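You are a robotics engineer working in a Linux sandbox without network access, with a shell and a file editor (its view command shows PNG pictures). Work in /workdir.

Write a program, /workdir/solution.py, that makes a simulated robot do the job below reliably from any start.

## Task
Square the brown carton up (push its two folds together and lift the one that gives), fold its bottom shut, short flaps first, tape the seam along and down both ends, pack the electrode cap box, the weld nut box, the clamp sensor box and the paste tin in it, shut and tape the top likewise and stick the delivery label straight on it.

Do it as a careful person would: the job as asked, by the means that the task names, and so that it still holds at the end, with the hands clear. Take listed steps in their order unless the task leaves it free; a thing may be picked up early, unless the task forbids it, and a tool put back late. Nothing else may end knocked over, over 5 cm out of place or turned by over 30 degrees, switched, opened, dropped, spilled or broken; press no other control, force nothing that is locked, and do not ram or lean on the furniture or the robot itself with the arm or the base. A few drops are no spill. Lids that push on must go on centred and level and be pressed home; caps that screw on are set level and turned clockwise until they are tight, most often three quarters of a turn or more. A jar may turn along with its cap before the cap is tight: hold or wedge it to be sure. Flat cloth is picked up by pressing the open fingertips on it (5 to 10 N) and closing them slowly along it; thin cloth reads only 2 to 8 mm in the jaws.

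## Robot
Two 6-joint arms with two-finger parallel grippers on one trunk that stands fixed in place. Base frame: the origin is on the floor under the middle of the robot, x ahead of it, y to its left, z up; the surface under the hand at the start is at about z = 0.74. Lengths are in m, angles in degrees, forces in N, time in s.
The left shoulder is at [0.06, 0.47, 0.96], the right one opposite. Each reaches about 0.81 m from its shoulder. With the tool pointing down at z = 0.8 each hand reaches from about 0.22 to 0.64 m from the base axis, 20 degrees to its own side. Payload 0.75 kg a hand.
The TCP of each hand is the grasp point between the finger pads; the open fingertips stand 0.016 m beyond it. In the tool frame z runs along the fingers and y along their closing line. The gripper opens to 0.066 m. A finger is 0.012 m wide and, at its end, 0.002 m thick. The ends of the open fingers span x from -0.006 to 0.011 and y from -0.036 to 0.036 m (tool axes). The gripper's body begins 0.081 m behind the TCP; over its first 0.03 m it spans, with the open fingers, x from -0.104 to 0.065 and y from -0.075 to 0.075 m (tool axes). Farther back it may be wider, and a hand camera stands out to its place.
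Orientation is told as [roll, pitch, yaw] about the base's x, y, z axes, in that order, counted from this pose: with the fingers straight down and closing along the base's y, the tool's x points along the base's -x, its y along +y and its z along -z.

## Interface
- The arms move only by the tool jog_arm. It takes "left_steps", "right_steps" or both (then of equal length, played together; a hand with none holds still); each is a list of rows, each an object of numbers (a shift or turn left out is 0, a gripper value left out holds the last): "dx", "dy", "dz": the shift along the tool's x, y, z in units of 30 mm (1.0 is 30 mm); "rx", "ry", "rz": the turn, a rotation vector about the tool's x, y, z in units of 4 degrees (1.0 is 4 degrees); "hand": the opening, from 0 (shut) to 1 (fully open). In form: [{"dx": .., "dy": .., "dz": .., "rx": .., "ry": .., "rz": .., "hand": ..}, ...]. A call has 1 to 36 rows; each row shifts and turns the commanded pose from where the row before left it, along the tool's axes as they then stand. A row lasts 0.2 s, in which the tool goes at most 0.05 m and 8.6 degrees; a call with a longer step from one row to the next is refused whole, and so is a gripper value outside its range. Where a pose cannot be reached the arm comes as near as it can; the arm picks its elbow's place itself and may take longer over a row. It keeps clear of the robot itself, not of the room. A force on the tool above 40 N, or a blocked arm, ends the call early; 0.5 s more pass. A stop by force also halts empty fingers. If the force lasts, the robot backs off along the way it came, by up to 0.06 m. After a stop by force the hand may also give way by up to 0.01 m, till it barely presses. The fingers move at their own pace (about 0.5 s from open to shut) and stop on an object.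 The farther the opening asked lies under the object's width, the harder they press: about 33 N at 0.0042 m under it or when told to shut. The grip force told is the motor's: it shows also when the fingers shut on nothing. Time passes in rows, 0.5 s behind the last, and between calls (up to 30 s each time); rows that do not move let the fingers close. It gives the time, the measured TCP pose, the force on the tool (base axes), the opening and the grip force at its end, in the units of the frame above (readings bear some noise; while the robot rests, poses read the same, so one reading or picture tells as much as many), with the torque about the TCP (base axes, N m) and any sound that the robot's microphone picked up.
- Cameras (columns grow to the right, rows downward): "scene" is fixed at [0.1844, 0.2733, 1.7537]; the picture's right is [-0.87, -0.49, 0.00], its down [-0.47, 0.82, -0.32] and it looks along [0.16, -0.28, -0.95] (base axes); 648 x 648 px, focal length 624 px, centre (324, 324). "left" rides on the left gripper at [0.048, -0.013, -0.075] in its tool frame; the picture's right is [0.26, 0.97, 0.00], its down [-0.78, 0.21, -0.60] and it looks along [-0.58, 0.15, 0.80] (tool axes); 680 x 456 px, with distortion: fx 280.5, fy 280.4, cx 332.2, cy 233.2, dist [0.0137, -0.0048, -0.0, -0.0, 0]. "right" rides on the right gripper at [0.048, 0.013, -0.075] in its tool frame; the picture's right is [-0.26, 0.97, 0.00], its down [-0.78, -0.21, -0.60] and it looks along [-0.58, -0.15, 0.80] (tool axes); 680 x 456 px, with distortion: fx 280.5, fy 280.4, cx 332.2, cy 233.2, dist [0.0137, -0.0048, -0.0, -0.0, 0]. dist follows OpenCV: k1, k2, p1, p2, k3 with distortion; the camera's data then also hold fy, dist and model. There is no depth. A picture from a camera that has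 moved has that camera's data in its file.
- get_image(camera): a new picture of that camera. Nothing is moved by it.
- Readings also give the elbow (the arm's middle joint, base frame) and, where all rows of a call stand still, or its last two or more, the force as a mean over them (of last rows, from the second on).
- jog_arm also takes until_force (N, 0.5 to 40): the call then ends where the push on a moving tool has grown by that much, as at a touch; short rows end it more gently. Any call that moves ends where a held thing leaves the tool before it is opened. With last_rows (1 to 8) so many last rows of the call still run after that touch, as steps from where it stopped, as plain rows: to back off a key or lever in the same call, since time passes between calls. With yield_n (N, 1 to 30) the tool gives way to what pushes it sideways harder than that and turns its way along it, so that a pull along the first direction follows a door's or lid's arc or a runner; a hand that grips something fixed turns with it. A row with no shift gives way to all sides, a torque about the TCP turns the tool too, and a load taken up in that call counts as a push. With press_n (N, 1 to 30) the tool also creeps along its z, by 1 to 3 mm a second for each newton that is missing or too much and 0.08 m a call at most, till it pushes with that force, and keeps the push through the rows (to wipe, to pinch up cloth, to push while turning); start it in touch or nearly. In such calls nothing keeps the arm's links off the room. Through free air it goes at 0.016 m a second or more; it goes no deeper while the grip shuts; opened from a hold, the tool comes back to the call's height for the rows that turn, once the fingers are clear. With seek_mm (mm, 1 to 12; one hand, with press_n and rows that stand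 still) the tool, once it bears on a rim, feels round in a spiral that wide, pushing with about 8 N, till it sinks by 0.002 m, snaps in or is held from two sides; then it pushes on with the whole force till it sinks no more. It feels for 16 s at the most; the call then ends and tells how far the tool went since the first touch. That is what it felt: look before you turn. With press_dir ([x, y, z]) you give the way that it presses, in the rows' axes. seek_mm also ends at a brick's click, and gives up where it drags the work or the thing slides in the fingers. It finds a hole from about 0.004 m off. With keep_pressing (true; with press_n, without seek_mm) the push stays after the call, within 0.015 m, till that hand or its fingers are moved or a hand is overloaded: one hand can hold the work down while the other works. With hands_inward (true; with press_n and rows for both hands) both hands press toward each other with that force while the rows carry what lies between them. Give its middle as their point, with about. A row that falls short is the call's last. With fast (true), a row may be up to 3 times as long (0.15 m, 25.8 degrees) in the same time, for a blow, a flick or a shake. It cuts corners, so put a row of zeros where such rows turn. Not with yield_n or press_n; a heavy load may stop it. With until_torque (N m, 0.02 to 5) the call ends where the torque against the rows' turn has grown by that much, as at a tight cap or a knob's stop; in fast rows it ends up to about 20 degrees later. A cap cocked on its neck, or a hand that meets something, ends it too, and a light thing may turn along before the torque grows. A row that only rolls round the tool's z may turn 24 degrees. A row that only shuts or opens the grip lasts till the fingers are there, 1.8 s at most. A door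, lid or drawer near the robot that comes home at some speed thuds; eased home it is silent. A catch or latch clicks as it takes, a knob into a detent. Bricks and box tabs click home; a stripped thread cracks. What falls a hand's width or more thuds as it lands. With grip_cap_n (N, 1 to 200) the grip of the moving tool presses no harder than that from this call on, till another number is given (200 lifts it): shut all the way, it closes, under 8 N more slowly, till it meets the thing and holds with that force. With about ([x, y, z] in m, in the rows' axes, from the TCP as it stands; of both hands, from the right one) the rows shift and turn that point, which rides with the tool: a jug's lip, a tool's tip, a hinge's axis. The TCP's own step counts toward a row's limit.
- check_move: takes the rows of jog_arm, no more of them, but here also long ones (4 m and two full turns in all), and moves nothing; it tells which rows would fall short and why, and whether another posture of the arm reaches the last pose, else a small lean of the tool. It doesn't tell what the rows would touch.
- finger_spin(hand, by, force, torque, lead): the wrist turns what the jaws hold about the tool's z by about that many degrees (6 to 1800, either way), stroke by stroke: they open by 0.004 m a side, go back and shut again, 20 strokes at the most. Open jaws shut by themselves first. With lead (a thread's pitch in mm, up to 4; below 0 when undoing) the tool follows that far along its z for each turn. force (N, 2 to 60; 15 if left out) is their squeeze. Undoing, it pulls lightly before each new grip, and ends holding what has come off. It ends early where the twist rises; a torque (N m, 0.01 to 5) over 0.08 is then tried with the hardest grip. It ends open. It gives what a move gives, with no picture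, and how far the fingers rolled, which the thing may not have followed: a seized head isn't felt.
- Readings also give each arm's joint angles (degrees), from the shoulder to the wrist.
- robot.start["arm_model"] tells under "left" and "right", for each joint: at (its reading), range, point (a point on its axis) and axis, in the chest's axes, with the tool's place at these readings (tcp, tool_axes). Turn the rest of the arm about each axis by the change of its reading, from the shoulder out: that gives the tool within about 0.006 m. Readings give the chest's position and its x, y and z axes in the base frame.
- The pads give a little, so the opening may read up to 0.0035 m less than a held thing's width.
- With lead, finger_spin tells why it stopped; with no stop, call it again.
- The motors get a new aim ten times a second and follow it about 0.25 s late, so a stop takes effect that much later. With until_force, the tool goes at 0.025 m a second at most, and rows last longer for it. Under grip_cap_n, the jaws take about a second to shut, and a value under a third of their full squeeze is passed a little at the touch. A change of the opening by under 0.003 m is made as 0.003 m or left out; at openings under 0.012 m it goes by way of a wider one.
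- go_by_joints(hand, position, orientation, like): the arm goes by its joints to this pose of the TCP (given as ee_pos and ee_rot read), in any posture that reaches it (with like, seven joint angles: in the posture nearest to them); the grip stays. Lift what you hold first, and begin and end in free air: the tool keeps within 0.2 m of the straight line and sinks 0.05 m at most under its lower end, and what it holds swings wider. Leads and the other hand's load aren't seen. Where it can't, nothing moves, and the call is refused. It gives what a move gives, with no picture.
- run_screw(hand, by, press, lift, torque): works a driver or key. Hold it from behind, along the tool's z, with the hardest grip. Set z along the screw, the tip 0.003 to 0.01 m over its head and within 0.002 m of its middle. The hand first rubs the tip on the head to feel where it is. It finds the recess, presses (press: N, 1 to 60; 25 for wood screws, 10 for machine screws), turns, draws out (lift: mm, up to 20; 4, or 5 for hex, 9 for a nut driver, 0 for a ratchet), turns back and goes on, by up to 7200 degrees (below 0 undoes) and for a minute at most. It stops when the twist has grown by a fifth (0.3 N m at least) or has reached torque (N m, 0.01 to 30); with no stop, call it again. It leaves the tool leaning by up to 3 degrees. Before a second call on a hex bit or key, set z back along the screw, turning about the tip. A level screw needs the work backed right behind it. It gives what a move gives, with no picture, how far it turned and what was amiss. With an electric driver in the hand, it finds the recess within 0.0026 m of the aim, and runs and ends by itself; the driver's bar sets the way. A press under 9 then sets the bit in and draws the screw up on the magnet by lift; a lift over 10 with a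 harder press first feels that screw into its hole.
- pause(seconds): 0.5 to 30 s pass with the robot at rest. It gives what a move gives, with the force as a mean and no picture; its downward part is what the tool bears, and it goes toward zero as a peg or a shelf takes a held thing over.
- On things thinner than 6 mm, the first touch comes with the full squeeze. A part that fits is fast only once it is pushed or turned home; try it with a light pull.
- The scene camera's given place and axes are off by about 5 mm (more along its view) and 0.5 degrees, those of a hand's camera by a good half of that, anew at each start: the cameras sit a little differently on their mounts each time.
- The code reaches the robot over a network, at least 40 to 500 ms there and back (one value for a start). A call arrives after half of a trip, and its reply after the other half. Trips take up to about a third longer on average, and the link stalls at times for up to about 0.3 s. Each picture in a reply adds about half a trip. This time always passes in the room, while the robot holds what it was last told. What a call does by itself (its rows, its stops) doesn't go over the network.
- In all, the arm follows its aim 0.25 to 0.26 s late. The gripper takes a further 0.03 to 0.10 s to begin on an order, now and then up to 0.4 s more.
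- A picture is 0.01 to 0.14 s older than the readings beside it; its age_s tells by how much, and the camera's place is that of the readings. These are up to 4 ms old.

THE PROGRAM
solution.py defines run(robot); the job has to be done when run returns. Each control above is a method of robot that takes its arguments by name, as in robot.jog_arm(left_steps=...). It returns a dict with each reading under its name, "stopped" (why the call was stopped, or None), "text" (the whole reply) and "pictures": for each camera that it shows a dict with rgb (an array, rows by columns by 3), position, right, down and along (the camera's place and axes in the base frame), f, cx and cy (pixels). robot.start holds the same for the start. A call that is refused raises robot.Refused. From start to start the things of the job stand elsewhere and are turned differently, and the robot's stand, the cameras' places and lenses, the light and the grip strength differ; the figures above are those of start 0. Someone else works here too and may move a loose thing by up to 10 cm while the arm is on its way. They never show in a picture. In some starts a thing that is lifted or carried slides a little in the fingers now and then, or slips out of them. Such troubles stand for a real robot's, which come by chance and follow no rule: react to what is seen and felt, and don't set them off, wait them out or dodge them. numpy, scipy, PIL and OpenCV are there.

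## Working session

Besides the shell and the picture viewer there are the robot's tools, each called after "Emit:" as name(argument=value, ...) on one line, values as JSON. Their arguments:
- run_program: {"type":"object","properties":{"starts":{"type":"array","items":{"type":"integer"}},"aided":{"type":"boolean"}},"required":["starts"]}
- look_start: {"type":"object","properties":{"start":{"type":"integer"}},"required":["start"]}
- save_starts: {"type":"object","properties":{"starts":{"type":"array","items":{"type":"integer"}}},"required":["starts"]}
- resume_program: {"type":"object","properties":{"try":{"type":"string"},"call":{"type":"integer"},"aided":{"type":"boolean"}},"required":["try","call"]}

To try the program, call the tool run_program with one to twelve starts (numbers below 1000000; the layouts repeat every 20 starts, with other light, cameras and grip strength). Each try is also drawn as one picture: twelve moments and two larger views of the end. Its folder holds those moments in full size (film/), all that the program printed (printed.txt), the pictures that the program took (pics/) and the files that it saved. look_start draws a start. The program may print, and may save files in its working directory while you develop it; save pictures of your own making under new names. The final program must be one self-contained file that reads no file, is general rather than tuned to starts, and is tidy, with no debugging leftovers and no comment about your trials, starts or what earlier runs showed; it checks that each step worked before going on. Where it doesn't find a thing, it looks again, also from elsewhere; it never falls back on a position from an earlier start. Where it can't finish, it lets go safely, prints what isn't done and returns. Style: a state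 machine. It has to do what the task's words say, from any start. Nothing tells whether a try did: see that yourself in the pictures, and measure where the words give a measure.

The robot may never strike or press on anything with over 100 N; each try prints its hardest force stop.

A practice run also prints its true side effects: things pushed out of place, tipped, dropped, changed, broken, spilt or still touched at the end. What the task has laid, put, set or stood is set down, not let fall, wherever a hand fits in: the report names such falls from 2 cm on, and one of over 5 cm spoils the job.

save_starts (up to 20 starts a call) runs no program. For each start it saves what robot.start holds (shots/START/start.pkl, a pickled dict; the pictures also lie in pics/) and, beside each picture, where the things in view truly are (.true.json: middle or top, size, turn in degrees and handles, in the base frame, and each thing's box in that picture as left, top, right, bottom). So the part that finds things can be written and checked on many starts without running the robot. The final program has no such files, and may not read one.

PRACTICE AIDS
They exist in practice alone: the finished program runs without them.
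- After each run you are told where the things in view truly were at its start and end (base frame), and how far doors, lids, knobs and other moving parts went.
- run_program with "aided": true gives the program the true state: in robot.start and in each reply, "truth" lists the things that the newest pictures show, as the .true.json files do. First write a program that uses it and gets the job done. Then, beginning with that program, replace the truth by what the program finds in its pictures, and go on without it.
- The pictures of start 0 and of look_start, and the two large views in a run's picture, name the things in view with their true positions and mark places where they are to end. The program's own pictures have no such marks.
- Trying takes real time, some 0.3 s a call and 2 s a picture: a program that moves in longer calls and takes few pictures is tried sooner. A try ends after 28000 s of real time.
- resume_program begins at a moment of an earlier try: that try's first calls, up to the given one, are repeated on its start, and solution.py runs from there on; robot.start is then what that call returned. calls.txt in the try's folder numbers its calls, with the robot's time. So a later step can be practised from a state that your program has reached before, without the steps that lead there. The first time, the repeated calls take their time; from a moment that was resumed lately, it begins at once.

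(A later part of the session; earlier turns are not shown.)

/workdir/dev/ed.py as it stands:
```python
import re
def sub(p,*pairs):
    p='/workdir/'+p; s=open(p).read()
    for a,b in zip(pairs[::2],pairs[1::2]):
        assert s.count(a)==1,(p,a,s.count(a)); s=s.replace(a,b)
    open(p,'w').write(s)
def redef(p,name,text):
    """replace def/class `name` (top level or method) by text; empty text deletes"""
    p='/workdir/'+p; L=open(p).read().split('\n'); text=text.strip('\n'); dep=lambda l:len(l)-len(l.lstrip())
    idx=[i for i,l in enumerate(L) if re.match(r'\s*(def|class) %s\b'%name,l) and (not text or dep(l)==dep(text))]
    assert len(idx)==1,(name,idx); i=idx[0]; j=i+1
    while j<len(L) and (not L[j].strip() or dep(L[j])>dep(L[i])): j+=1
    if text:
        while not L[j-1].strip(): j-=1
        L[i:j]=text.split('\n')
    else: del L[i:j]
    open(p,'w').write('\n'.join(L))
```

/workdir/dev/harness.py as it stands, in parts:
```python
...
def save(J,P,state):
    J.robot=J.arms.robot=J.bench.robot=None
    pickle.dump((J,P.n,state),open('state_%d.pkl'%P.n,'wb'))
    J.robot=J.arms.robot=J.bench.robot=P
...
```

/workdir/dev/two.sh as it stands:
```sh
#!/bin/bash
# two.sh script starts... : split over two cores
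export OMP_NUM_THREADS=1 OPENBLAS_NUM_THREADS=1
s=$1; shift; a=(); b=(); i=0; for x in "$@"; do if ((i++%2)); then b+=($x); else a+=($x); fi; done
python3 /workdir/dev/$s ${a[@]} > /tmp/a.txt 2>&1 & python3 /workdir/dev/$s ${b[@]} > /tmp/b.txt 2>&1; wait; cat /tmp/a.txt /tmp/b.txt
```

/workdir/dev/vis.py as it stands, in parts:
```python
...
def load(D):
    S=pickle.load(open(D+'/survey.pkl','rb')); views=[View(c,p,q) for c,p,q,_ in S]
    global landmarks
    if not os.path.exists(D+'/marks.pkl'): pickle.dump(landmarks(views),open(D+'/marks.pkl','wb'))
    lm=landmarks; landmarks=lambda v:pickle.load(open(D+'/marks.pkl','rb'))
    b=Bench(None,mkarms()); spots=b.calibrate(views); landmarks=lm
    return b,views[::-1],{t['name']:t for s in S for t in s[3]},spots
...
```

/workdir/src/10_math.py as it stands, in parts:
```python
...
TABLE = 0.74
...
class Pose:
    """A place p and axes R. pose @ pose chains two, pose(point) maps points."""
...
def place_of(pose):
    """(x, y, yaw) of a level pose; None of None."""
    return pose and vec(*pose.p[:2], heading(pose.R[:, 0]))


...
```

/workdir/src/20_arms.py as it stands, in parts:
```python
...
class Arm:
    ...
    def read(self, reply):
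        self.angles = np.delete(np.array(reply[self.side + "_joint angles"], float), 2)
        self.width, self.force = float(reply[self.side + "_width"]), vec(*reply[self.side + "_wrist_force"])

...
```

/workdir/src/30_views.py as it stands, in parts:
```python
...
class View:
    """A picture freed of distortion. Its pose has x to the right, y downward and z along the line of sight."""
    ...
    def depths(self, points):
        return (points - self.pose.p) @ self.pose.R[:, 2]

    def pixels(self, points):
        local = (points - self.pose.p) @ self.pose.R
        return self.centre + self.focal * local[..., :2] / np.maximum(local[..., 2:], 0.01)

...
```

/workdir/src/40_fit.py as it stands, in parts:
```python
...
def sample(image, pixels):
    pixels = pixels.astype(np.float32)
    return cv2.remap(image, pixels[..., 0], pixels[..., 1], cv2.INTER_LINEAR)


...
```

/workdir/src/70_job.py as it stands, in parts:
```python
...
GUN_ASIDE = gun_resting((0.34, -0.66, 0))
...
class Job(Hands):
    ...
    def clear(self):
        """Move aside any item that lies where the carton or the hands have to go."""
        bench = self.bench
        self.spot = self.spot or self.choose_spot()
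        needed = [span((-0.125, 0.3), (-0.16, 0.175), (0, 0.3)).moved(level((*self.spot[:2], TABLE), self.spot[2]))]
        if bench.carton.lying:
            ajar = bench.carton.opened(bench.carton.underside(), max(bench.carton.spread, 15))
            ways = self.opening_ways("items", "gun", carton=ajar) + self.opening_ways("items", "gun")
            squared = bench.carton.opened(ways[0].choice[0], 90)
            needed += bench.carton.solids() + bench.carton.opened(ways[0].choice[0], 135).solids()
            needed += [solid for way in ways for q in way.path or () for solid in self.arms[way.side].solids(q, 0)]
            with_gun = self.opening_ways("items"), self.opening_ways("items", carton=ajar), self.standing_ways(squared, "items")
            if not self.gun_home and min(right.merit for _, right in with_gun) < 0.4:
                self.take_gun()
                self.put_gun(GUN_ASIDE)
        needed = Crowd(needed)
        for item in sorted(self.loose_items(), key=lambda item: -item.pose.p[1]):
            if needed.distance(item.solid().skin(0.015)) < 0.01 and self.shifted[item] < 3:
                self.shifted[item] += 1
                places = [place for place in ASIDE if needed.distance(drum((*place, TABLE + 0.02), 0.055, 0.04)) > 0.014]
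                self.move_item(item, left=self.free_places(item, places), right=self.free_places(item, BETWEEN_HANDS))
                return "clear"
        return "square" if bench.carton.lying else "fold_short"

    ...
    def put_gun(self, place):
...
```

```bash
cd /workdir; cat src/30_views.py src/40_fit.py
```

```text
# ---------------------------------------------------------------- cameras and their calibration

CAMERAS = ("left", "right", "scene")
CAMERA_ON_TOOL = {side: Pose((0.048, s * 0.013, -0.075), axes_zx((-0.58, -s * 0.15, 0.80), vec(-s * 0.26, 0.97, 0)))
                  for side, s in SIDES.items()}
ARM_SPREAD = [1.0, 0.6, 0.6, 3.0, 2.0, 3.0] + [0.003] * 3
MOUNT_SPREAD = {camera: [0.007] * 3 + [0.6] * 3 if camera == "scene" else [0.003] * 3 + [0.3] * 3 for camera in CAMERAS}
WOBBLE = [0.0005] * 3 + [0.06] * 3


class View:
    """A picture freed of distortion. Its pose has x to the right, y downward and z along the line of sight."""

    def __init__(self, camera, picture, angles=None):
        self.camera, self.angles = camera, angles
        self.focal = vec(picture["f"], picture.get("fy", picture["f"]))
        self.centre = vec(picture["cx"], picture["cy"]) - 0.5
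        self.rgb = np.ascontiguousarray(picture["rgb"])
        if "dist" in picture:
            lens = np.column_stack([np.diag([*self.focal, 0])[:, :2], [*self.centre, 1]])
            self.rgb = cv2.undistort(self.rgb, lens, np.array(picture["dist"], float))
        self.size = np.array(self.rgb.shape[1::-1])
        self.told = self.pose = Pose(picture["position"], axes_zx(picture["along"], np.array(picture["right"])))
        self.table, self.maps = None, {}

    def correct(self, errors):
        """Allow for six joint zeros, the shift of the shoulder, and the shift and turn of the camera on its mount."""
        self.pose = self.told @ Pose(errors[9:12], turn(errors[12:]))
        if self.angles is not None:
            read, true = forward(self.camera, self.angles), forward(self.camera, self.angles + errors[:6])
            self.pose = true @ read.inverse() @ self.pose + errors[6:9]

    def depths(self, points):
        return (points - self.pose.p) @ self.pose.R[:, 2]

    def pixels(self, points):
        local = (points - self.pose.p) @ self.pose.R
        return self.centre + self.focal * local[..., :2] / np.maximum(local[..., 2:], 0.01)

    def rays(self, pixels):
        flat = (np.asarray(pixels, float) - self.centre) / self.focal
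        rays = np.concatenate([flat, np.ones_like(flat[..., :1])], -1) @ self.pose.R.T
        return rays / np.linalg.norm(rays, axis=-1, keepdims=True)

    def on_level(self, pixels, z):
        """Where the pixels' rays meet the level plane at height z."""
        rays = self.rays(pixels)
        return self.pose.p + rays * (z - self.pose.p[2]) / np.minimum(rays[..., 2:], -1e-3)

    def shows(self, pixels, border=4):
        return np.all((pixels > border) & (pixels < self.size - 1 - border), axis=-1)


def features(view):
    grey = cv2.cvtColor(view.rgb, cv2.COLOR_RGB2GRAY)
    lit = cv2.GaussianBlur(grey, (0, 0), 6) > 0.4 * np.percentile(grey, 85)
    mask = cv2.erode(lit.astype(np.uint8), np.ones((5, 5)))
    spots, looks = cv2.SIFT_create(2500, contrastThreshold=0.02).detectAndCompute(grey, mask)
    if looks is None:
        return np.zeros((0, 2)), np.zeros((0, 128), np.float32)
    return np.array([spot.pt for spot in spots]) - 0.25, np.sqrt(looks / looks.sum(1, keepdims=True))


def meeting_point(origins, rays):
    """The point nearest to some rays, and how widely they fan out."""
    across = np.eye(3) - rays[:, :, None] * rays[:, None, :]
    total = across.sum(0)
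    return np.linalg.solve(total + 1e-9 * np.eye(3), np.einsum("nij,nj->i", across, origins)), np.linalg.eigvalsh(total)[0]


def landmarks(views):
    """Spots seen in several views: their places, and rows of (view, landmark, column, row) for each sighting."""
    found = [features(view) for view in views]
    links = []
    first = np.cumsum([0] + [len(pixels) for pixels, _ in found])
    for i, j in zip(*np.triu_indices(len(views), 1)):
        if min(len(found[i][0]), len(found[j][0])) < 12:
            continue
        pairs = np.array([(a.queryIdx, a.trainIdx) for a, b in cv2.BFMatcher().knnMatch(found[i][1], found[j][1], k=2)
                          if a.distance < 0.75 * b.distance])
        if len(pairs) >= 12:
            flat = [(found[k][0][pairs[:, n]] - views[k].centre) / views[k].focal for n, k in enumerate((i, j))]
            agree = cv2.findEssentialMat(*flat, np.eye(3), cv2.RANSAC, 0.999, 1 / 280)[1]
            if agree is not None and agree.sum() >= 12:
                links += list(pairs[agree.ravel() > 0] + first[[i, j]])
    links = np.array(links, int).reshape(-1, 2)
    groups = connected_components(sparse.coo_matrix((np.ones(len(links)), links.T), shape=(first[-1],) * 2))[1]
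    owners = np.repeat(np.arange(len(views)), np.diff(first))
    pixels = np.vstack([pixels for pixels, _ in found])
    places, sightings = [], []
    for group in np.flatnonzero(np.bincount(groups) >= 2):
        members = np.flatnonzero(groups == group)
        seen = [(views[owners[m]], pixels[m]) for m in members]
        place, fan = meeting_point(np.array([v.pose.p for v, _ in seen]), np.array([v.rays(px) for v, px in seen]))
        if (len(set(owners[members])) == len(members) and fan > 0.02 and norm(place - (0.5, 0, 0.85)) < 0.7
                and all(norm(v.pixels(place) - px) < 0.15 * v.focal[0] for v, px in seen)):
            sightings += [(owners[m], len(places), *pixels[m]) for m in members]
            places.append(place)
    return np.array(places).reshape(-1, 3), np.array(sightings).reshape(-1, 4)


def adjust(views, places, sightings, pinned=()):
    """Fit the arms' errors and the cameras' mounts so that all views agree on the landmarks.

    The heights of the `pinned` landmarks are known. Sets the views' poses; gives a row of errors for each
    of CAMERAS, the landmarks' places and, for each view, how many of its sightings agree.
    """
    seer, mark = sightings[:, :2].astype(int).T
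    owner = np.array([CAMERAS.index(view.camera) for view in views])
    focal, centre = np.array([v.focal for v in views])[seer], np.array([v.centre for v in views])[seer]
    loose = np.full(places.shape, 0.3)
    loose[list(pinned), 2] = 0.002
    spread = np.concatenate([*(ARM_SPREAD + MOUNT_SPREAD[camera] for camera in CAMERAS), WOBBLE * len(views), loose.ravel()])
    state = np.zeros(len(spread))
    errors = state[:45].reshape(-1, 15)
    wobble = state[45:-places.size].reshape(-1, 6)
    drift = state[-places.size:].reshape(-1, 3)
    columns = np.hstack([15 * owner[seer, None] + np.arange(15), 45 + 6 * seer[:, None] + np.arange(6),
                         45 + wobble.size + 3 * mark[:, None] + np.arange(3)])
    for tolerance in np.geomspace(20, 0.6, 18):
        effects = np.zeros((len(views), 6, 21))
        for view, own, shaken, effect in zip(views, errors[owner], wobble, effects):
            view.correct(own + np.r_[np.zeros(9), shaken])
            effect[:, 9:] = np.tile(np.kron(np.diag([1, np.pi / 180]), view.pose.R), 2)
            if view.angles is not None:
                _, points, axes = chain(view.camera, view.angles + own[:6])
                effect[:, :6] = np.radians(np.hstack([np.cross(axes, view.pose.p - points), axes]).T)
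                effect[:3, 6:9] = np.eye(3)
        axes = np.array([view.pose.R.T for view in views])[seer]
        offset = (places + drift)[mark] - np.array([view.pose.p for view in views])[seer]
        local = np.einsum("nij,nj->ni", axes, offset)
        depth = np.maximum(local[:, 2:], 0.05)
        miss = centre + focal * local[:, :2] / depth - sightings[:, 2:]
        by_place = (axes[:, :2] - (local[:, :2] / depth)[:, :, None] * axes[:, 2:]) * (focal / depth)[:, :, None]
        by_pose = np.concatenate([-by_place, np.cross(by_place, offset[:, None])], 2)
        weight = 2 / np.sqrt(1 + (miss ** 2).sum(1) / tolerance ** 2)
        slopes = np.concatenate([by_pose @ effects[seer], by_place], 2) * weight[:, None, None]
        system = sparse.csr_matrix((slopes.ravel(), np.repeat(columns, 2, 0).ravel(), np.arange(0, slopes.size + 1, 24)),
                                   shape=(miss.size, len(state)))
        state -= spsolve((system.T @ system + sparse.diags(spread ** -2)).tocsc(),
                         system.T @ (miss * weight[:, None]).ravel() + state / spread ** 2)
    agreeing = np.linalg.norm(miss, axis=1) < 1
    sure = np.bincount(mark, agreeing) >= np.maximum(np.bincount(mark) - 1, 3)
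    return errors, np.where(sure[:, None], places + drift, np.nan), np.bincount(seer, agreeing)


# ---------------------------------------------------------------- fitting shapes to pictures

TABLE_MIDDLE = vec(0.42, -0.1)
HUES = {"card": vec(0.18, -0.19), "orange": vec(0.42, -0.36), "green": vec(-0.4, -0.16), "blue": vec(-0.35, 0.38),
        "yellow": vec(0.1, -0.55), "red": vec(0.85, 0.05), "tape": vec(0.4, -0.7)}


def tones(view):
    """Logarithms of red over green, blue over green and green for each pixel."""
    red, green, blue = cv2.split(np.log(cv2.GaussianBlur(view.rgb.astype(np.float32), (0, 0), 0.7) + 2))
    return np.dstack([red - green, blue - green, green])


def table_tone(views):
    """The tone in which a camera shows the bare table."""
    places = np.mgrid[0.2:0.62:0.015, -0.7:0.55:0.015, TABLE:TABLE + 1].reshape(3, -1).T
    seen = []
    for view in views:
        pixels = view.pixels(places)
        columns, rows = pixels[view.shows(pixels) & (view.depths(places) > 0.05)].round().astype(int).T
        seen.append(tones(view)[rows, columns])
    seen = np.vstack(seen)
    seen = seen[seen[:, 2] > np.percentile(seen[:, 2], 90) - 0.5]
    tone = np.median(seen, 0)
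    for radius in (0.12, 0.06, 0.04):
        tone = np.median(seen[np.linalg.norm(seen[:, :2] - tone[:2], axis=1) < radius], 0)
    return tone


def likeness(view, colour):
    """For each pixel: 1 where it has that colour, -1 where it has not, 0 where a dark part of the robot may hide it."""
    if colour not in view.maps:
        tone = tones(view) - view.table
        chroma, light = tone[..., :2], tone[..., 2]
        dark = (light < -0.6) & (chroma[..., 1] > -0.07) & (np.abs(chroma[..., 0]) < 0.2) | (light < -2.0)
        if colour == "white":
            table = np.exp(view.table[2] + vec(view.table[0], 0, view.table[1]))
            level = (view.rgb / table).astype(np.float32)
            like = np.clip(5 * (np.minimum(level[..., 2], 1.15 * level[..., 0]) - 1.15), -5, 1.5)
        elif colour == "gun":
            like = np.maximum(likeness(view, "red"), likeness(view, "tape"))
            like[(chroma[..., 0] > 0.4) & (chroma[..., 1] < 0.1)] = 1
        else:
            hue = HUES[colour]
            along, across = chroma @ hue / (hue @ hue), np.abs(chroma @ vec(-hue[1], hue[0])) / (hue @ hue)
            least = 0.7 if colour == "orange" else 0.5
            like = np.clip((along - least) / 0.25, -1, np.clip((0.2 + 0.25 * along - across) / 0.06, -1, 1))
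            like[dark | (along > 2.6) & (colour == "card")] = 0
        view.maps[colour] = like.astype(np.float32)
    return view.maps[colour]


def sample(image, pixels):
    pixels = pixels.astype(np.float32)
    return cv2.remap(image, pixels[..., 0], pixels[..., 1], cv2.INTER_LINEAR)


def silhouette(pieces, size):
    """A mask of the convex hulls of some sets of pixels."""
    mask = np.zeros(size[::-1], np.uint8)
    for pixels in pieces:
        cv2.fillConvexPoly(mask, cv2.convexHull(np.round(16 * np.clip(pixels, -1e4, 1e4)).astype(np.int32)), 1, shift=4)
    return mask


def coverage(view, colour, pieces):
    """The area of some convex pieces that shows in a colour, less the area that does not."""
    mask = silhouette([view.pixels(piece) for piece in pieces if view.depths(piece).min() > 0.02], view.size)
    return float((likeness(view, colour) * mask).sum() * (view.depths(np.vstack(pieces)).mean() / view.focal[0]) ** 2)


def search(view, colour, shape, around, radius, yaws, border=None, cell=0.0025):
    """The best match of a level shape within `radius` of a place: (x, y, yaw) and its merit, 1 at the most.

    The shape has `colour` inside, and round it another one or, if given, that of `border`.
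    """
    base = np.vstack(shape(vec(*around[:2], 0)))
    height = base[:, 2].mean()

    def footprint(points):
        rays = points - view.pose.p
        return ((view.pose.p + rays * (height - view.pose.p[2]) / rays[:, 2:])[:, :2] - around[:2]) / cell

    if view.pose.p[2] < base[:, 2].max() + max(0.05, np.ptp(base[:, 2])):
        return None, -np.inf
    half = int(1.1 * np.linalg.norm(footprint(base), axis=1).max()) + 7
    steps = np.arange(-half - int(radius / cell), half + int(radius / cell) + 1) * cell
    ground = np.stack([*np.meshgrid(around[0] + steps, around[1] + steps), np.full((len(steps),) * 2, height)], -1)
    pixels = np.where(view.depths(ground)[..., None] > 0.03, view.pixels(ground), -9)
    within = sample(likeness(view, colour), pixels)
    if colour == "white":
        within = np.clip(cv2.morphologyEx(within, cv2.MORPH_CLOSE, np.ones((3, 3))), -1, 1)
    beside = -within if border is None else sample(likeness(view, border), pixels)
    best = (None, -np.inf)
    for yaw in yaws:
        inside = silhouette([footprint(piece) + half for piece in shape(vec(*around[:2], yaw))], (2 * half + 1,) * 2)
        ring = cv2.dilate(inside, np.ones((9, 9) if border is None else (5, 5))) - inside
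        merits = sum(cv2.matchTemplate(image, (part / (2 * part.sum())).astype(np.float32), cv2.TM_CCORR)
                     for image, part in ((within, inside), (beside, ring)))
        _, merit, _, (column, row) = cv2.minMaxLoc(merits)
        if merit > best[1]:
            best = (vec(*ground[row + half, column + half, :2], yaw), merit)
    return best


def outline(view, pieces):
    """Points on the outline of some convex pieces, as mixtures of their corners, and the outward normals there."""
    first = np.cumsum([0] + [len(piece) for piece in pieces])
    ahead = [i for i, piece in enumerate(pieces) if view.depths(piece).min() > 0.02]
    corners = view.pixels(np.vstack(pieces))
    mixtures, normals = [np.zeros((0, first[-1]))], [np.zeros((0, 2))]
    for i in ahead:
        hull = first[i] + cv2.convexHull(corners[first[i]:first[i + 1]].astype(np.float32), returnPoints=False).ravel()
        for a, b in zip(hull, np.roll(hull, -1)):
            edge = corners[b] - corners[a]
            count = min(int(norm(edge) / 4 + 0.6), 60)
            mixture = np.zeros((count, first[-1]))
            mixture[:, b] = (np.arange(count) + 0.5) / max(count, 1)
            mixture[:, a] = 1 - mixture[:, b]
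            mixtures.append(mixture)
            normals.append(np.tile(vec(edge[1], -edge[0]) / max(norm(edge), 1e-9), (count, 1)))
    mixtures, normals = np.vstack(mixtures), np.vstack(normals)
    pixels = view.pixels(mixtures @ np.vstack(pieces))
    mixtures, normals, pixels = (part[view.shows(pixels, 8)] for part in (mixtures, normals, pixels))
    if len(pixels):
        mask = silhouette([corners[first[i]:first[i + 1]] for i in ahead], view.size)
        free = ~sample(mask, pixels[:, None] + normals[:, None] * vec(2, 4, 6)[:, None]).any(1)
        mixtures, normals = mixtures[free], normals[free]
    return mixtures, normals


def edge_offsets(like, pixels, normals, reach):
    """How far along each normal the nearest strong step from 1 to -1 lies, and whether there is one."""
    steps = np.arange(-np.ceil(reach.max()) - 4, np.ceil(reach.max()) + 4.1, 0.5)
    profiles = sample(like, pixels[:, None] + normals[:, None] * steps[:, None])
    kernel = np.r_[np.ones(5), 0, -np.ones(5)] / 5
    drops = cv2.filter2D(profiles, -1, kernel[None].astype(np.float32))
    peaks = (drops >= np.roll(drops, 1, 1)) & (drops >= np.roll(drops, -1, 1)) & (drops > 1.1)
    peaks &= np.abs(steps) <= reach[:, None]
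    best = np.argmax(peaks * (drops + 1 - np.abs(steps) / reach[:, None]), 1)
    near = np.maximum(drops - 0.8 * drops[np.arange(len(best)), best, None], 0) * (np.abs(steps - steps[best, None]) < 2)
    return (near * steps).sum(1) / np.maximum(near.sum(1), 1e-9), peaks.any(1)


def fit(views, colour, shape, guess, spread, reach=0.015):
    """Adjust a shape's values till its outline lies on the edges in the views.

    `shape(values)` gives convex pieces as arrays of corners; `spread` tells how far each value may be off.
    Gives the values and, for each view, the share of the unhidden outline that agrees.
    """
    guess, spread = np.array(guess, float), np.array(spread, float)
    change, shares = np.zeros(len(guess)), np.zeros(len(views))
    for limit in np.geomspace(reach, 0.003, 6):
        values = guess + spread * change
        pieces = shape(values)
        corners = np.vstack(pieces)
        moved = [np.vstack(shape(values + 0.01 * step)) for step in np.diag(spread)]
        slopes, misses = [np.zeros((0, len(guess)))], [np.zeros(0)]
        for i, view in enumerate(views):
            mixtures, normals = outline(view, pieces)
            shares[i] = 0
            if len(normals) < 8:
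                continue
            like = likeness(view, colour)
            pixels = view.pixels(mixtures @ corners)
            scale = view.depths(mixtures @ corners) / view.focal[0]
            offsets, found = edge_offsets(like, pixels, normals, np.maximum(limit / scale, 2))
            sides = sample(like, pixels[:, None] + normals[:, None] * vec(-3, 3)[:, None])
            shares[i] = found.sum() / max(np.sum(found | (np.abs(sides).min(1) > 0.3)), len(found) / 3)
            if shares[i] > 0.4:
                slope = [((view.pixels(mixtures @ shifted) - pixels) * normals).sum(1) for shifted in moved]
                slopes.append((100 * np.array(slope) * scale).T[found])
                misses.append((offsets * scale)[found])
        slopes, misses, step = np.vstack(slopes), np.concatenate(misses), np.zeros(len(guess))
        for _ in range(6):
            weights = 1 / (0.002 ** 2 + (limit / 4) ** 2) / (1 + ((misses - slopes @ step) / (limit / 3)) ** 2)
            step = np.linalg.solve(slopes.T * weights @ slopes + np.eye(len(guess)), slopes.T * weights @ misses - change)
        change += step
    return guess + spread * change, shares


def locate(views, colour, shape, known, yaws, least, border=None, reach=0.006):
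    """(x, y, yaw) of a level shape, at the place that the views bear out best; None if they do not show it.

    A shape with a `known` place is looked for there first, and then round about it.
    """
    if known is not None:
        place, shares = fit(views, colour, shape, known, (0.01, 0.01, 8), reach)
        if shares.max() > 0.8:
            return place
    best = (0.6, None)
    for view in views:
        guess, merit = search(view, colour, shape, *((TABLE_MIDDLE, 0.6) if known is None else (known, 0.22)), yaws, border)
        if merit > least / 2:
            guess, merit = search(view, colour, shape, guess, np.ptp(np.vstack(shape(guess)), axis=0).max() / 2, yaws, border)
        if merit > least:
            place, shares = fit(views, colour, shape, guess, (0.01, 0.01, 8), reach)
            best = max(best, (shares[shares > 0.55].sum(), place), key=lambda found: found[0])
        if best[0] > 0.75 * min(len(views), 4):
            break
    return best[1]
```

```bash
cd /workdir; cat dev/off.py | head -40; python3 - <<'E'
exec(open('/workdir/dev/off.py').read())
for s in range(20):
    place,gun,label,items,fx=pickle.load(open('/workdir/dev/lay%d.pkl'%s,'rb'))
    print(s,np.round(place,3),np.round(place_of(Pose(*gun)),3),np.round(place_of(Pose(*label)),2))
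E
```

```text
import glob,sys,time,os,pickle,json
for f in sorted(glob.glob('/workdir/src/*.py')): exec(open(f).read())
np.set_printoptions(precision=4,suppress=True,linewidth=200)
V=vec
def mkarms():
    A={s:Arm(s) for s in SIDES}
    for a in A.values(): a.width=0.066; a.q=V(-55,-42,122,0,80,0)
    return A
def showq(side,keys,idx=None):
    for b in (0,1):
        near=None; out=[]
        for i,k in enumerate(keys):
            o=postures(side,k.pose)
            if not o: out.append('FAR'); continue
            q=o[b] if near is None else min(o,key=lambda q:np.abs(wrap(q-near)).sum()); near=q
            if idx is None or i in idx: out.append(str(q.round().astype(int).tolist()).replace(' ',''))
        print(side[0],b,' '.join(out))
0 [  0.369  -0.162 -14.779] [ 0.381 -0.493  0.892] [ 0.52  0.27 35.53]
1 [  0.368  -0.244 -13.005] [ 0.361 -0.611 -6.54 ] [ 0.57  0.03 34.59]
2 [ 0.329 -0.259 -3.271] [ 0.385 -0.627  0.43 ] [ 0.6   0.03 12.9 ]
3 [  0.489  -0.229 -12.196] [ 0.38  -0.607 10.825] [ 0.66  0.08 12.08]
4 [ 0.395 -0.201 -0.203] [ 0.352 -0.56  14.169] [ 0.56  0.13 -0.15]
5 [ 0.382 -0.302 -0.446] [ 0.336 -0.65  11.559] [ 0.55  0.02 -0.38]
6 [  0.344  -0.224 -11.163] [ 0.297 -0.525 -9.967] [  0.51   0.1  -17.67]
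7 [ 0.329 -0.249 -0.02 ] [ 0.285 -0.6   10.93 ] [ 0.5   0.08 -0.19]
8 [ 0.472 -0.273  5.47 ] [ 0.447 -0.598 -6.181] [ 0.62  0.03 20.79]
9 [ 0.377 -0.287 -1.897] [ 0.347 -0.607 -4.787] [ 0.55  0.03 15.19]
10 [  0.378  -0.276 -12.754] [ 0.386 -0.585 -6.263] [ 0.55  0.05 15.76]
11 [ 0.337 -0.237 -9.713] [ 0.344 -0.572  0.813] [0.54 0.08 7.57]
12 [ 0.397 -0.302 -1.597] [ 0.403 -0.65  -6.41 ] [ 0.52  0.02 -9.4 ]
13 [ 0.338 -0.205 16.188] [ 0.314 -0.577 17.372] [  0.56   0.19 -13.72]
14 [ 0.385 -0.345  5.019] [ 0.304 -0.68   2.099] [0.52 0.13 6.51]
15 [ 0.362 -0.249 -5.998] [ 0.333 -0.629  4.004] [  0.58   0.06 -19.14]
16 [ 0.438 -0.195  0.395] [ 0.397 -0.553 13.8  ] [0.6  0.13 1.17]
17 [ 0.309 -0.152  8.162] [ 0.295 -0.481 19.751] [  0.56   0.18 -19.5 ]
18 [ 0.371 -0.247 14.366] [ 0.339 -0.538  7.331] [ 0.51  0.12 -6.13]
19 [ 0.379 -0.237 25.02 ] [ 0.28  -0.566 -1.914] [ 0.46  0.21 17.58]
```

View /workdir/start0/pics/000_scene.png

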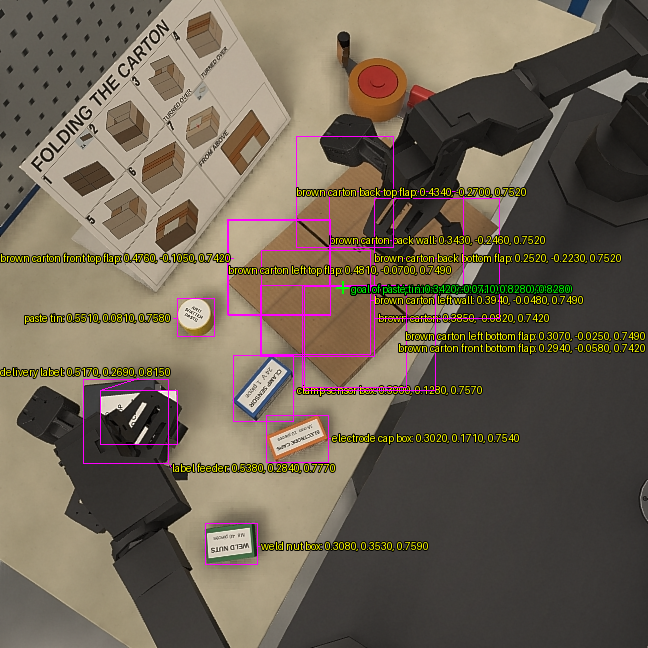

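```bash
cd /workdir; ls runs | tail -12; ls runs/095_start0/pics | head -20; python3 - <<'E'
exec(open('/workdir/dev/off.py').read())
from PIL import Image
out=None
import glob
fs=sorted(glob.glob('/workdir/runs/095_start0/pics/*right.png'))[:8]+sorted(glob.glob('/workdir/runs/095_start0/pics/*scene.png'))[:2]
xs,ys=np.meshgrid(np.arange(0.9,0.0,-0.003),np.arange(-0.3,-1.2,-0.003),indexing='ij')
G=np.stack([xs,ys,np.full(xs.shape,TABLE)],-1)
ims=[]
for f in fs:
    j=json.load(open(f[:-4]+'.json')); j['rgb']=np.array(Image.open(f).convert('RGB'))
    v=View('right',j)
    px=np.where(v.depths(G)[...,None]>0.03,v.pixels(G),-9)
    im=sample(v.rgb,px).copy()
    for k in range(0,300,33): im[:, int(k*100/99)]=(255,0,0)
    ims.append(im)
while len(ims)%5: ims.append(ims[0]*0)
Image.fromarray(np.vstack([np.hstack(ims[i:i+5]) for i in range(0,len(ims),5)])).save('v/a.png')
E
```

```text
095_start2
095_start3
095_start4
095_start5
096_start2
096_start3
096_start4
096_start5
096_start6
096_start8
097_start12
098_start12
000_left.json
000_left.png
000_right.json
000_right.png
000_scene.json
000_scene.png
006_right.json
006_right.png
009_right.json
009_right.png
011_right.json
011_right.png
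014_right.json
014_right.png
017_right.json
017_right.png
019_right.json
019_right.png
022_right.json
022_right.pngTraceback (most recent call last):
  File "<stdin>", line 14, in <module>
IndexError: index 300 is out of bounds for axis 1 with size 300
```

View /workdir/v/a.png

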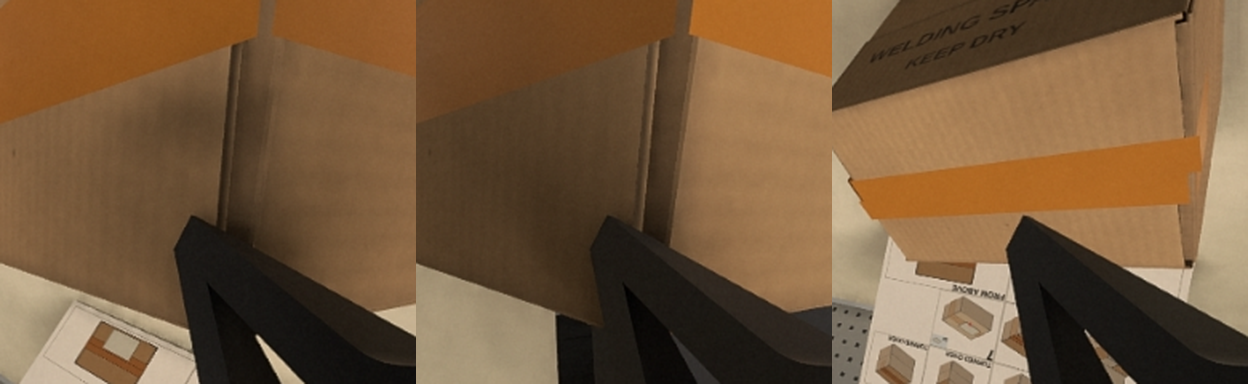

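```bash
cd /workdir; cat > dev/top.py <<'E'
exec(open('/workdir/dev/off.py').read())
from PIL import Image
fs=sys.argv[1:]
xs,ys=np.meshgrid(np.arange(0.9,0.0,-0.003),np.arange(-0.3,-1.2,-0.003),indexing='ij')
G=np.stack([xs,ys,np.full(xs.shape,TABLE)],-1)
ims=[]
for f in fs:
    j=json.load(open(f[:-4]+'.json')); j['rgb']=np.array(Image.open(f).convert('RGB'))
    v=View('right',j)
    px=np.where(v.depths(G)[...,None]>0.03,v.pixels(G),-9)
    im=sample(v.rgb,px).copy()
    for k in range(9): im[::4, int(k*100/3)]=(255,0,0)
    ims.append(im)
while len(ims)%4: ims.append(ims[0]*0)
Image.fromarray(np.vstack([np.hstack(ims[i:i+4]) for i in range(0,len(ims),4)])).save('v/a.png')
E
python3 dev/top.py $(ls runs/095_start0/pics/*right.png | sed -n '5,8p')
```

```text
(no output)
```

View /workdir/v/a.png

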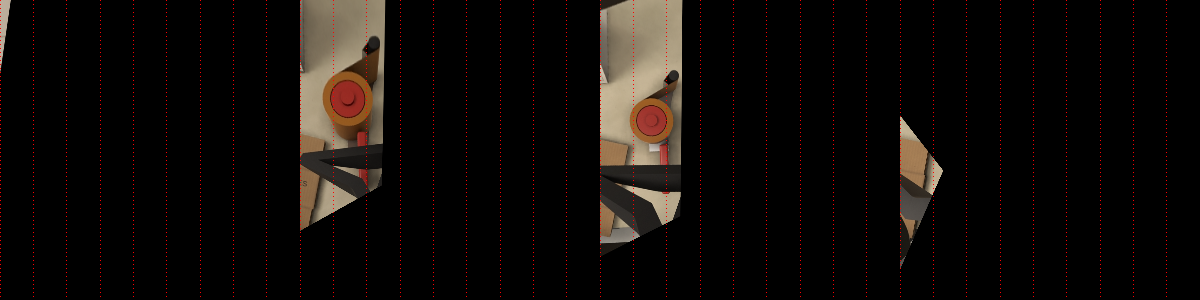

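```bash
cd /workdir; ls runs/095_start0/pics/*.png | sed -n '4,22p' | xargs -n1 basename | tr '\n' ' '; python3 dev/top.py runs/095_start0/pics/{006,009,011,022}_right.png runs/095_start0/pics/000_scene.png runs/095_start{1,2,5}/pics/000_scene.png
```

```text
006_right.png 009_right.png 011_right.png 014_right.png 017_right.png 019_right.png 022_right.png 027_left.png 030_left.png 032_left.png 035_left.png 038_left.png 040_left.png 043_left.png 046_scene.png 049_scene.png 050_left.png 062_scene.png 063_left.png 
```

View /workdir/v/a.png

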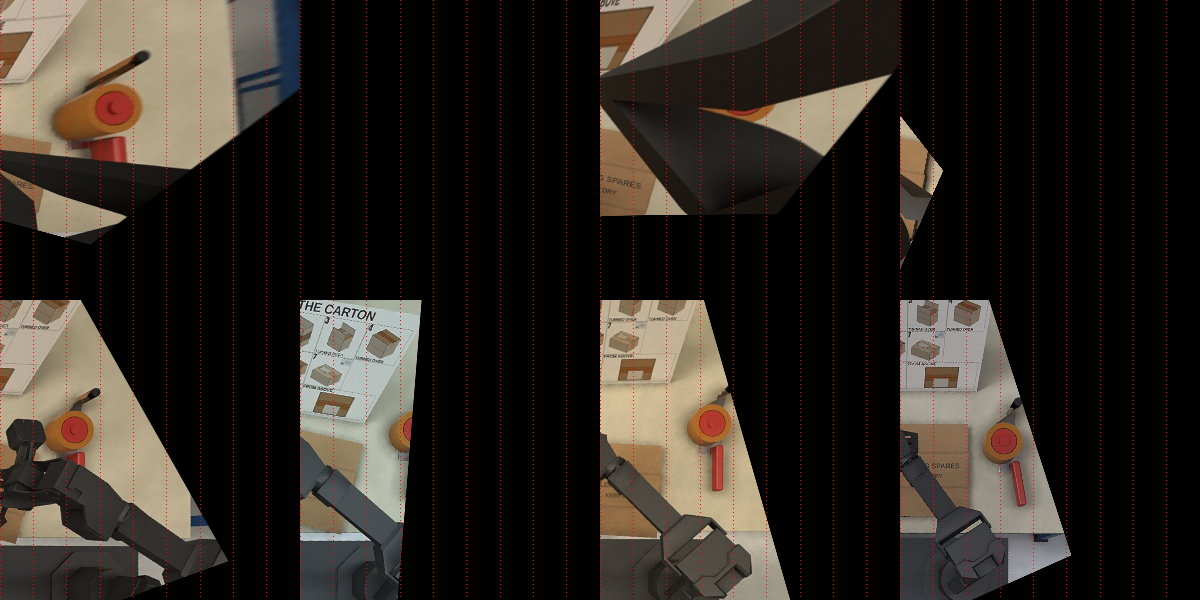

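```bash
cd /workdir; python3 - <<'E'
exec(open('/workdir/dev/ed.py').read())
sub('src/70_job.py','''                self.put_gun(GUN_ASIDE)
        needed''','''                self.put_gun(GUN_ASIDE + min(0, bench.carton.place[1] + 0.24) * Y)
        needed''')
E
time LIM=0.45 dev/two.sh dry.py 5 8 14 12 9 10
```

```text
   slack 0.0
   slack 0.0
5 (0.375, -0.195, 16) 12s rows3616 clear: >gun >cl clear: >el turn_over: r0.4q[-6,34,101,68,107,-79]@15/29 pack: >cl r0.4table@8/9 pack: >we pack: >pa pack: >el
   slack 0.0
   slack 0.0
14 (0.375, -0.195, 16) 13s rows3766 clear: >gun >el clear: >cl turn_over: r0.4q[-6,34,101,68,107,-79]@15/29 pack: >we pack: >pa pack: >el pack: >cl r0.4table@8/9
   slack 0.0
   slack 0.0
9 (0.375, -0.195, 16) 15s rows3488 clear: >gun >cl turn_over: r0.4q[-6,34,101,68,107,-79]@15/29 pack: >we pack: >cl r0.4table@8/9 pack: >pa label: l0.4carton@3/8
   slack 0.0
   slack 0.0
8 (0.375, -0.195, 16) 12s rows3583 clear: >gun >el turn_over: r0.4q[-6,34,101,68,107,-79]@15/29 pack: >el pack: >cl r0.4table@8/9 pack: >we pack: >pa stick: l0.4carton@5/10
   slack 0.0
   slack 0.0
12 (0.375, -0.195, 16) 17s rows3490 clear: >el turn_over: r0.4q[-6,34,101,68,107,-79]@15/29 pack: >cl r0.4table@8/9 pack: >pa pack: >el pack: >we
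   slack 0.0
   slack 0.0
10 (0.375, -0.195, 16) 22s rows3393 clear: >cl square: l0.3carton@15/22 fetch_gun: r0.4q[-18,18,107,0,55,163]@0/4 turn_over: r0.4q[-6,34,101,68,107,-79]@15/29 pack: >we pack: >pa pack: >cl r0.4table@8/9 return_gun: r0.4q[-18,12,103,0,65,163]@0/6
real	0m53.120s
user	1m33.813s
sys	0m0.189s
```

```bash
cd /workdir; ls runs | grep -E '^09[2-4]'; cat runs/094_start12/log.txt | tail -30; ls runs/094_start12/pics/*.png | xargs -n1 basename | tr '\n' ' '; cat dev/x10.py; cat dev/mont.py
```

```text
092_start12
093_start12
094_start12
     #105 k11 r[357,-225,941] e[-1,-1,0] F[-9,-7,-3] w40.0 (362,-228,-2.4) z828 sp90.3
     #107 k13 r[358,-225,932] e[0,-1,-1] F[5,4,15] w39.8 (362,-228,-2.4) z828 sp90.4
     #109 k2 l[360,-93,972] e[-1,0,0] F[8,-13,-4] w12.2 (362,-227,-2.3) z828 sp90.7
     #111 k0 r[356,-224,979] e[-2,0,-2] F[0,1,-7] w40.0 (362,-229,-2.1) z828 sp89.3
   #112 enter r 1.0 (0,0)
     #116 k3 r[354,-278,932] e[-2,-3,-2] F[-3,-1,9] w0.0 (362,-229,-2.1) z828 sp89.3
     #118 k7 r[356,-262,934] e[-1,-1,0] F[2,1,5] w0.0 (362,-229,-2.1) z828 sp89.1
     #120 k11 r[356,-249,943] e[-1,-2,1] F[-8,-7,-2] w0.0 (362,-230,-2.1) z828 sp88.8
     #122 k15 r[356,-249,941] e[-1,-2,-1] F[2,0,-8] w0.0 (362,-230,-2.1) z828 sp88.6
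     #124 k19 r[356,-236,933] e[-2,-3,-3] F[-4,-3,-4] w0.0 (362,-230,-2.1) z828 sp88.2
     #126 k23 r[357,-221,932] e[-1,-2,-2] F[1,1,11] w0.0 (362,-230,-2.1) z828 sp88.2
     #128 k27 r[358,-206,934] e[-1,0,0] F[2,1,5] w0.0 (362,-231,-2.1) z828 sp88.0
     #130 k31 r[358,-194,942] e[-2,-2,0] F[-8,-8,-2] w0.0 (362,-231,-2.1) z828 sp87.7
     #132 k35 r[358,-193,941] e[-1,-2,-1] F[1,0,-7] w0.0 (362,-231,-2.1) z828 sp87.4
     #134 k38 r[359,-179,932] e[-2,-1,-2] F[2,1,11] w0.0 (362,-231,-2.1) z828 sp87.4
     #136 k0 r[358,-178,980] e[-2,-1,-2] F[0,0,-6] w0.0 (362,-233,-2.1) z828 sp86.5
   #136 enter r 1.0 (0,0)
     #139 k3 r[354,-278,933] e[-1,-3,-1] F[-3,-1,9] w55.4 (362,-233,-2.1) z828 sp86.5
     #141 k7 r[355,-262,934] e[-1,-1,0] F[2,1,4] w55.7 (362,-233,-2.1) z828 sp86.2
     #143 k11 r[356,-249,942] e[-1,-2,0] F[-8,-6,-4] w55.7 (361,-234,-2.3) z828 sp85.7
     #145 k15 r[355,-249,941] e[-1,-2,-1] F[0,0,-7] w55.7 (361,-235,-2.3) z828 sp85.3
     #147 k19 r[355,-237,933] e[-3,-3,-3] F[-3,-3,-5] w55.7 (361,-236,-2.4) z828 sp84.9
     #149 k23 r[356,-220,932] e[-2,-1,-2] F[4,5,13] w55.4 (361,-236,-2.4) z828 sp84.9
     #151 k27 r[358,-207,934] e[-1,-1,0] F[2,2,5] w55.7 (361,-236,-2.3) z828 sp84.4
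     #153 k31 r[358,-193,943] e[-1,-2,1] F[-9,-8,-2] w55.7 (361,-237,-2.3) z828 sp84.0
     #155 k35 r[358,-194,941] e[-1,-2,-1] F[1,1,-6] w55.7 (361,-238,-1.9) z828 sp83.4
     #157 k38 r[358,-179,931] e[-2,-2,-3] F[2,1,11] w55.7 (361,-238,-1.9) z828 sp83.4
     #159 k0 r[358,-179,981] e[-2,-2,-1] F[1,0,-7] w55.7 (361,-238,-1.9) z828 sp82.7
not done: square the carton up, shut and tape the bottom, pack the electrode cap box, pack the weld nut box, pack the clamp sensor box, pack the paste tin, shut and tape the top
end #162 t346 cpu3
066_scene.png 067_left.png 068_right.png 091_scene.png 092_left.png 093_right.png 097_scene.png 098_left.png 100_scene.png 101_left.png 103_scene.png 104_left.png 107_scene.png 108_left.png 113_scene.png 115_scene.png 116_left.png 117_right.png 119_scene.png 121_scene.png 124_scene.png 126_scene.png 128_scene.png 130_scene.png 132_scene.png 134_scene.png 140_scene.png 142_scene.png 144_scene.png 146_scene.png 148_scene.png 150_scene.png 152_scene.png 154_scene.png 156_scene.png 158_scene.png 160_scene.png 163_scene.png 165_scene.png 167_scene.png 169_scene.png 171_scene.png 173_scene.png 175_scene.png 177_scene.png 179_scene.png 181_scene.png 183_scene.png 185_scene.png 186_right.png def _stand(self):
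    self.look_at_carton(); return 'label'
Job.stand=_stand
Job.label_place=lambda self: level((*self.bench.carton.wall('back').p[:2], self.bench.carton.wall('back').p[2]+CARD/2), self.bench.carton.place[2]-90)
import sys,glob
from PIL import Image
# usage: mont.py cols scale files...   (file may be name:l,t,r,b)
cols=int(sys.argv[1]); sc=float(sys.argv[2]); ims=[]
for f in sys.argv[3:]:
    c=None
    if ':' in f: f,c=f.split(':'); c=tuple(map(int,c.split(',')))
    for g in sorted(glob.glob(f)):
        im=Image.open(g).convert('RGB')
        if c: im=im.crop(c)
        ims.append(im.resize((int(im.width*sc),int(im.height*sc)),Image.LANCZOS))
w=max(i.width for i in ims); h=max(i.height for i in ims)
M=Image.new('RGB',(w*min(cols,len(ims)),h*((len(ims)+cols-1)//cols)))
for k,i in enumerate(ims): M.paste(i,((k%cols)*w,(k//cols)*h))
M.save('/workdir/v/a.png')
```

```bash
cd /workdir/runs/094_start12/pics; python3 /workdir/dev/mont.py 3 0.62 066_scene.png 067_left.png 068_right.png 091_scene.png 092_left.png 093_right.png 097_scene.png 104_left.png 108_left.png 115_scene.png 116_left.png 117_right.png; head -40 ../log.txt
```

```text
#45 t0 cpu0 pic0 == square
   #45 enter l 0.4 (P[350,-240,740][180,0,178],30,-0.03,40) r 1.0 (P[350,-240,740][180,0,178],0,-0.01)
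   #50 t144 flat_carton ok (395,-303,-1.6) sp2 [0,0,0,0] | (400,-303,-1.7) z747 sp2.0
slack -0.009564332818624677 -0.00596838980145481
#65 t201 cpu2 pic3 == stand
   #70 t212 carton ok (358,-228,-2.9) sp91 [0,0,0,0] | (362,-228,-2.4) z828 sp90.5
#70 t212 cpu2 pic6 == label
   #70 enter l 0.5 28
   #75 t221 label ok (517,20,-9.3) | [519,19,815] -100.0
     #78 k1 l[445,22,833] e[0,0,1] F[-6,10,6] w29.9 (362,-228,-2.4) z828 sp90.5
     #81 k2 l[463,24,824] e[0,0,2] F[-7,10,4] w29.9 (362,-228,-2.4) z828 sp90.5
     #85 k1 l[473,23,931] e[1,1,-1] F[6,-9,-6] w0.0 (362,-228,-2.4) z828 sp90.5
#85 t231 cpu2 pic14 == stick
   #85 enter l 0.9 30
     #90 k0 l[357,-185,1018] e[1,1,4] F[0,0,-6] w0.0 (362,-228,-2.4) z828 sp90.5
     #96 k3 l[355,-174,945] e[-1,1,-1] F[9,-11,-4] w0.0 (362,-228,-2.4) z828 sp90.3
     #98 k4 l[356,-173,938] e[-1,-1,6] F[1,1,4] w0.0 (362,-228,-2.4) z828 sp90.4
     #101 k3 r[354,-274,932] e[-1,0,-1] F[2,0,11] w40.0 (362,-228,-2.4) z828 sp90.3
     #103 k7 r[356,-250,933] e[0,-1,-1] F[1,1,6] w40.0 (362,-228,-2.4) z828 sp90.3
     #105 k11 r[357,-225,941] e[-1,-1,0] F[-9,-7,-3] w40.0 (362,-228,-2.4) z828 sp90.3
     #107 k13 r[358,-225,932] e[0,-1,-1] F[5,4,15] w39.8 (362,-228,-2.4) z828 sp90.4
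     #109 k2 l[360,-93,972] e[-1,0,0] F[8,-13,-4] w12.2 (362,-227,-2.3) z828 sp90.7
     #111 k0 r[356,-224,979] e[-2,0,-2] F[0,1,-7] w40.0 (362,-229,-2.1) z828 sp89.3
   #112 enter r 1.0 (0,0)
     #116 k3 r[354,-278,932] e[-2,-3,-2] F[-3,-1,9] w0.0 (362,-229,-2.1) z828 sp89.3
     #118 k7 r[356,-262,934] e[-1,-1,0] F[2,1,5] w0.0 (362,-229,-2.1) z828 sp89.1
     #120 k11 r[356,-249,943] e[-1,-2,1] F[-8,-7,-2] w0.0 (362,-230,-2.1) z828 sp88.8
     #122 k15 r[356,-249,941] e[-1,-2,-1] F[2,0,-8] w0.0 (362,-230,-2.1) z828 sp88.6
     #124 k19 r[356,-236,933] e[-2,-3,-3] F[-4,-3,-4] w0.0 (362,-230,-2.1) z828 sp88.2
     #126 k23 r[357,-221,932] e[-1,-2,-2] F[1,1,11] w0.0 (362,-230,-2.1) z828 sp88.2
     #128 k27 r[358,-206,934] e[-1,0,0] F[2,1,5] w0.0 (362,-231,-2.1) z828 sp88.0
     #130 k31 r[358,-194,942] e[-2,-2,0] F[-8,-8,-2] w0.0 (362,-231,-2.1) z828 sp87.7
     #132 k35 r[358,-193,941] e[-1,-2,-1] F[1,0,-7] w0.0 (362,-231,-2.1) z828 sp87.4
     #134 k38 r[359,-179,932] e[-2,-1,-2] F[2,1,11] w0.0 (362,-231,-2.1) z828 sp87.4
     #136 k0 r[358,-178,980] e[-2,-1,-2] F[0,0,-6] w0.0 (362,-233,-2.1) z828 sp86.5
   #136 enter r 1.0 (0,0)
     #139 k3 r[354,-278,933] e[-1,-3,-1] F[-3,-1,9] w55.4 (362,-233,-2.1) z828 sp86.5
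     #141 k7 r[355,-262,934] e[-1,-1,0] F[2,1,4] w55.7 (362,-233,-2.1) z828 sp86.2
     #143 k11 r[356,-249,942] e[-1,-2,0] F[-8,-6,-4] w55.7 (361,-234,-2.3) z828 sp85.7
     #145 k15 r[355,-249,941] e[-1,-2,-1] F[0,0,-7] w55.7 (361,-235,-2.3) z828 sp85.3
```

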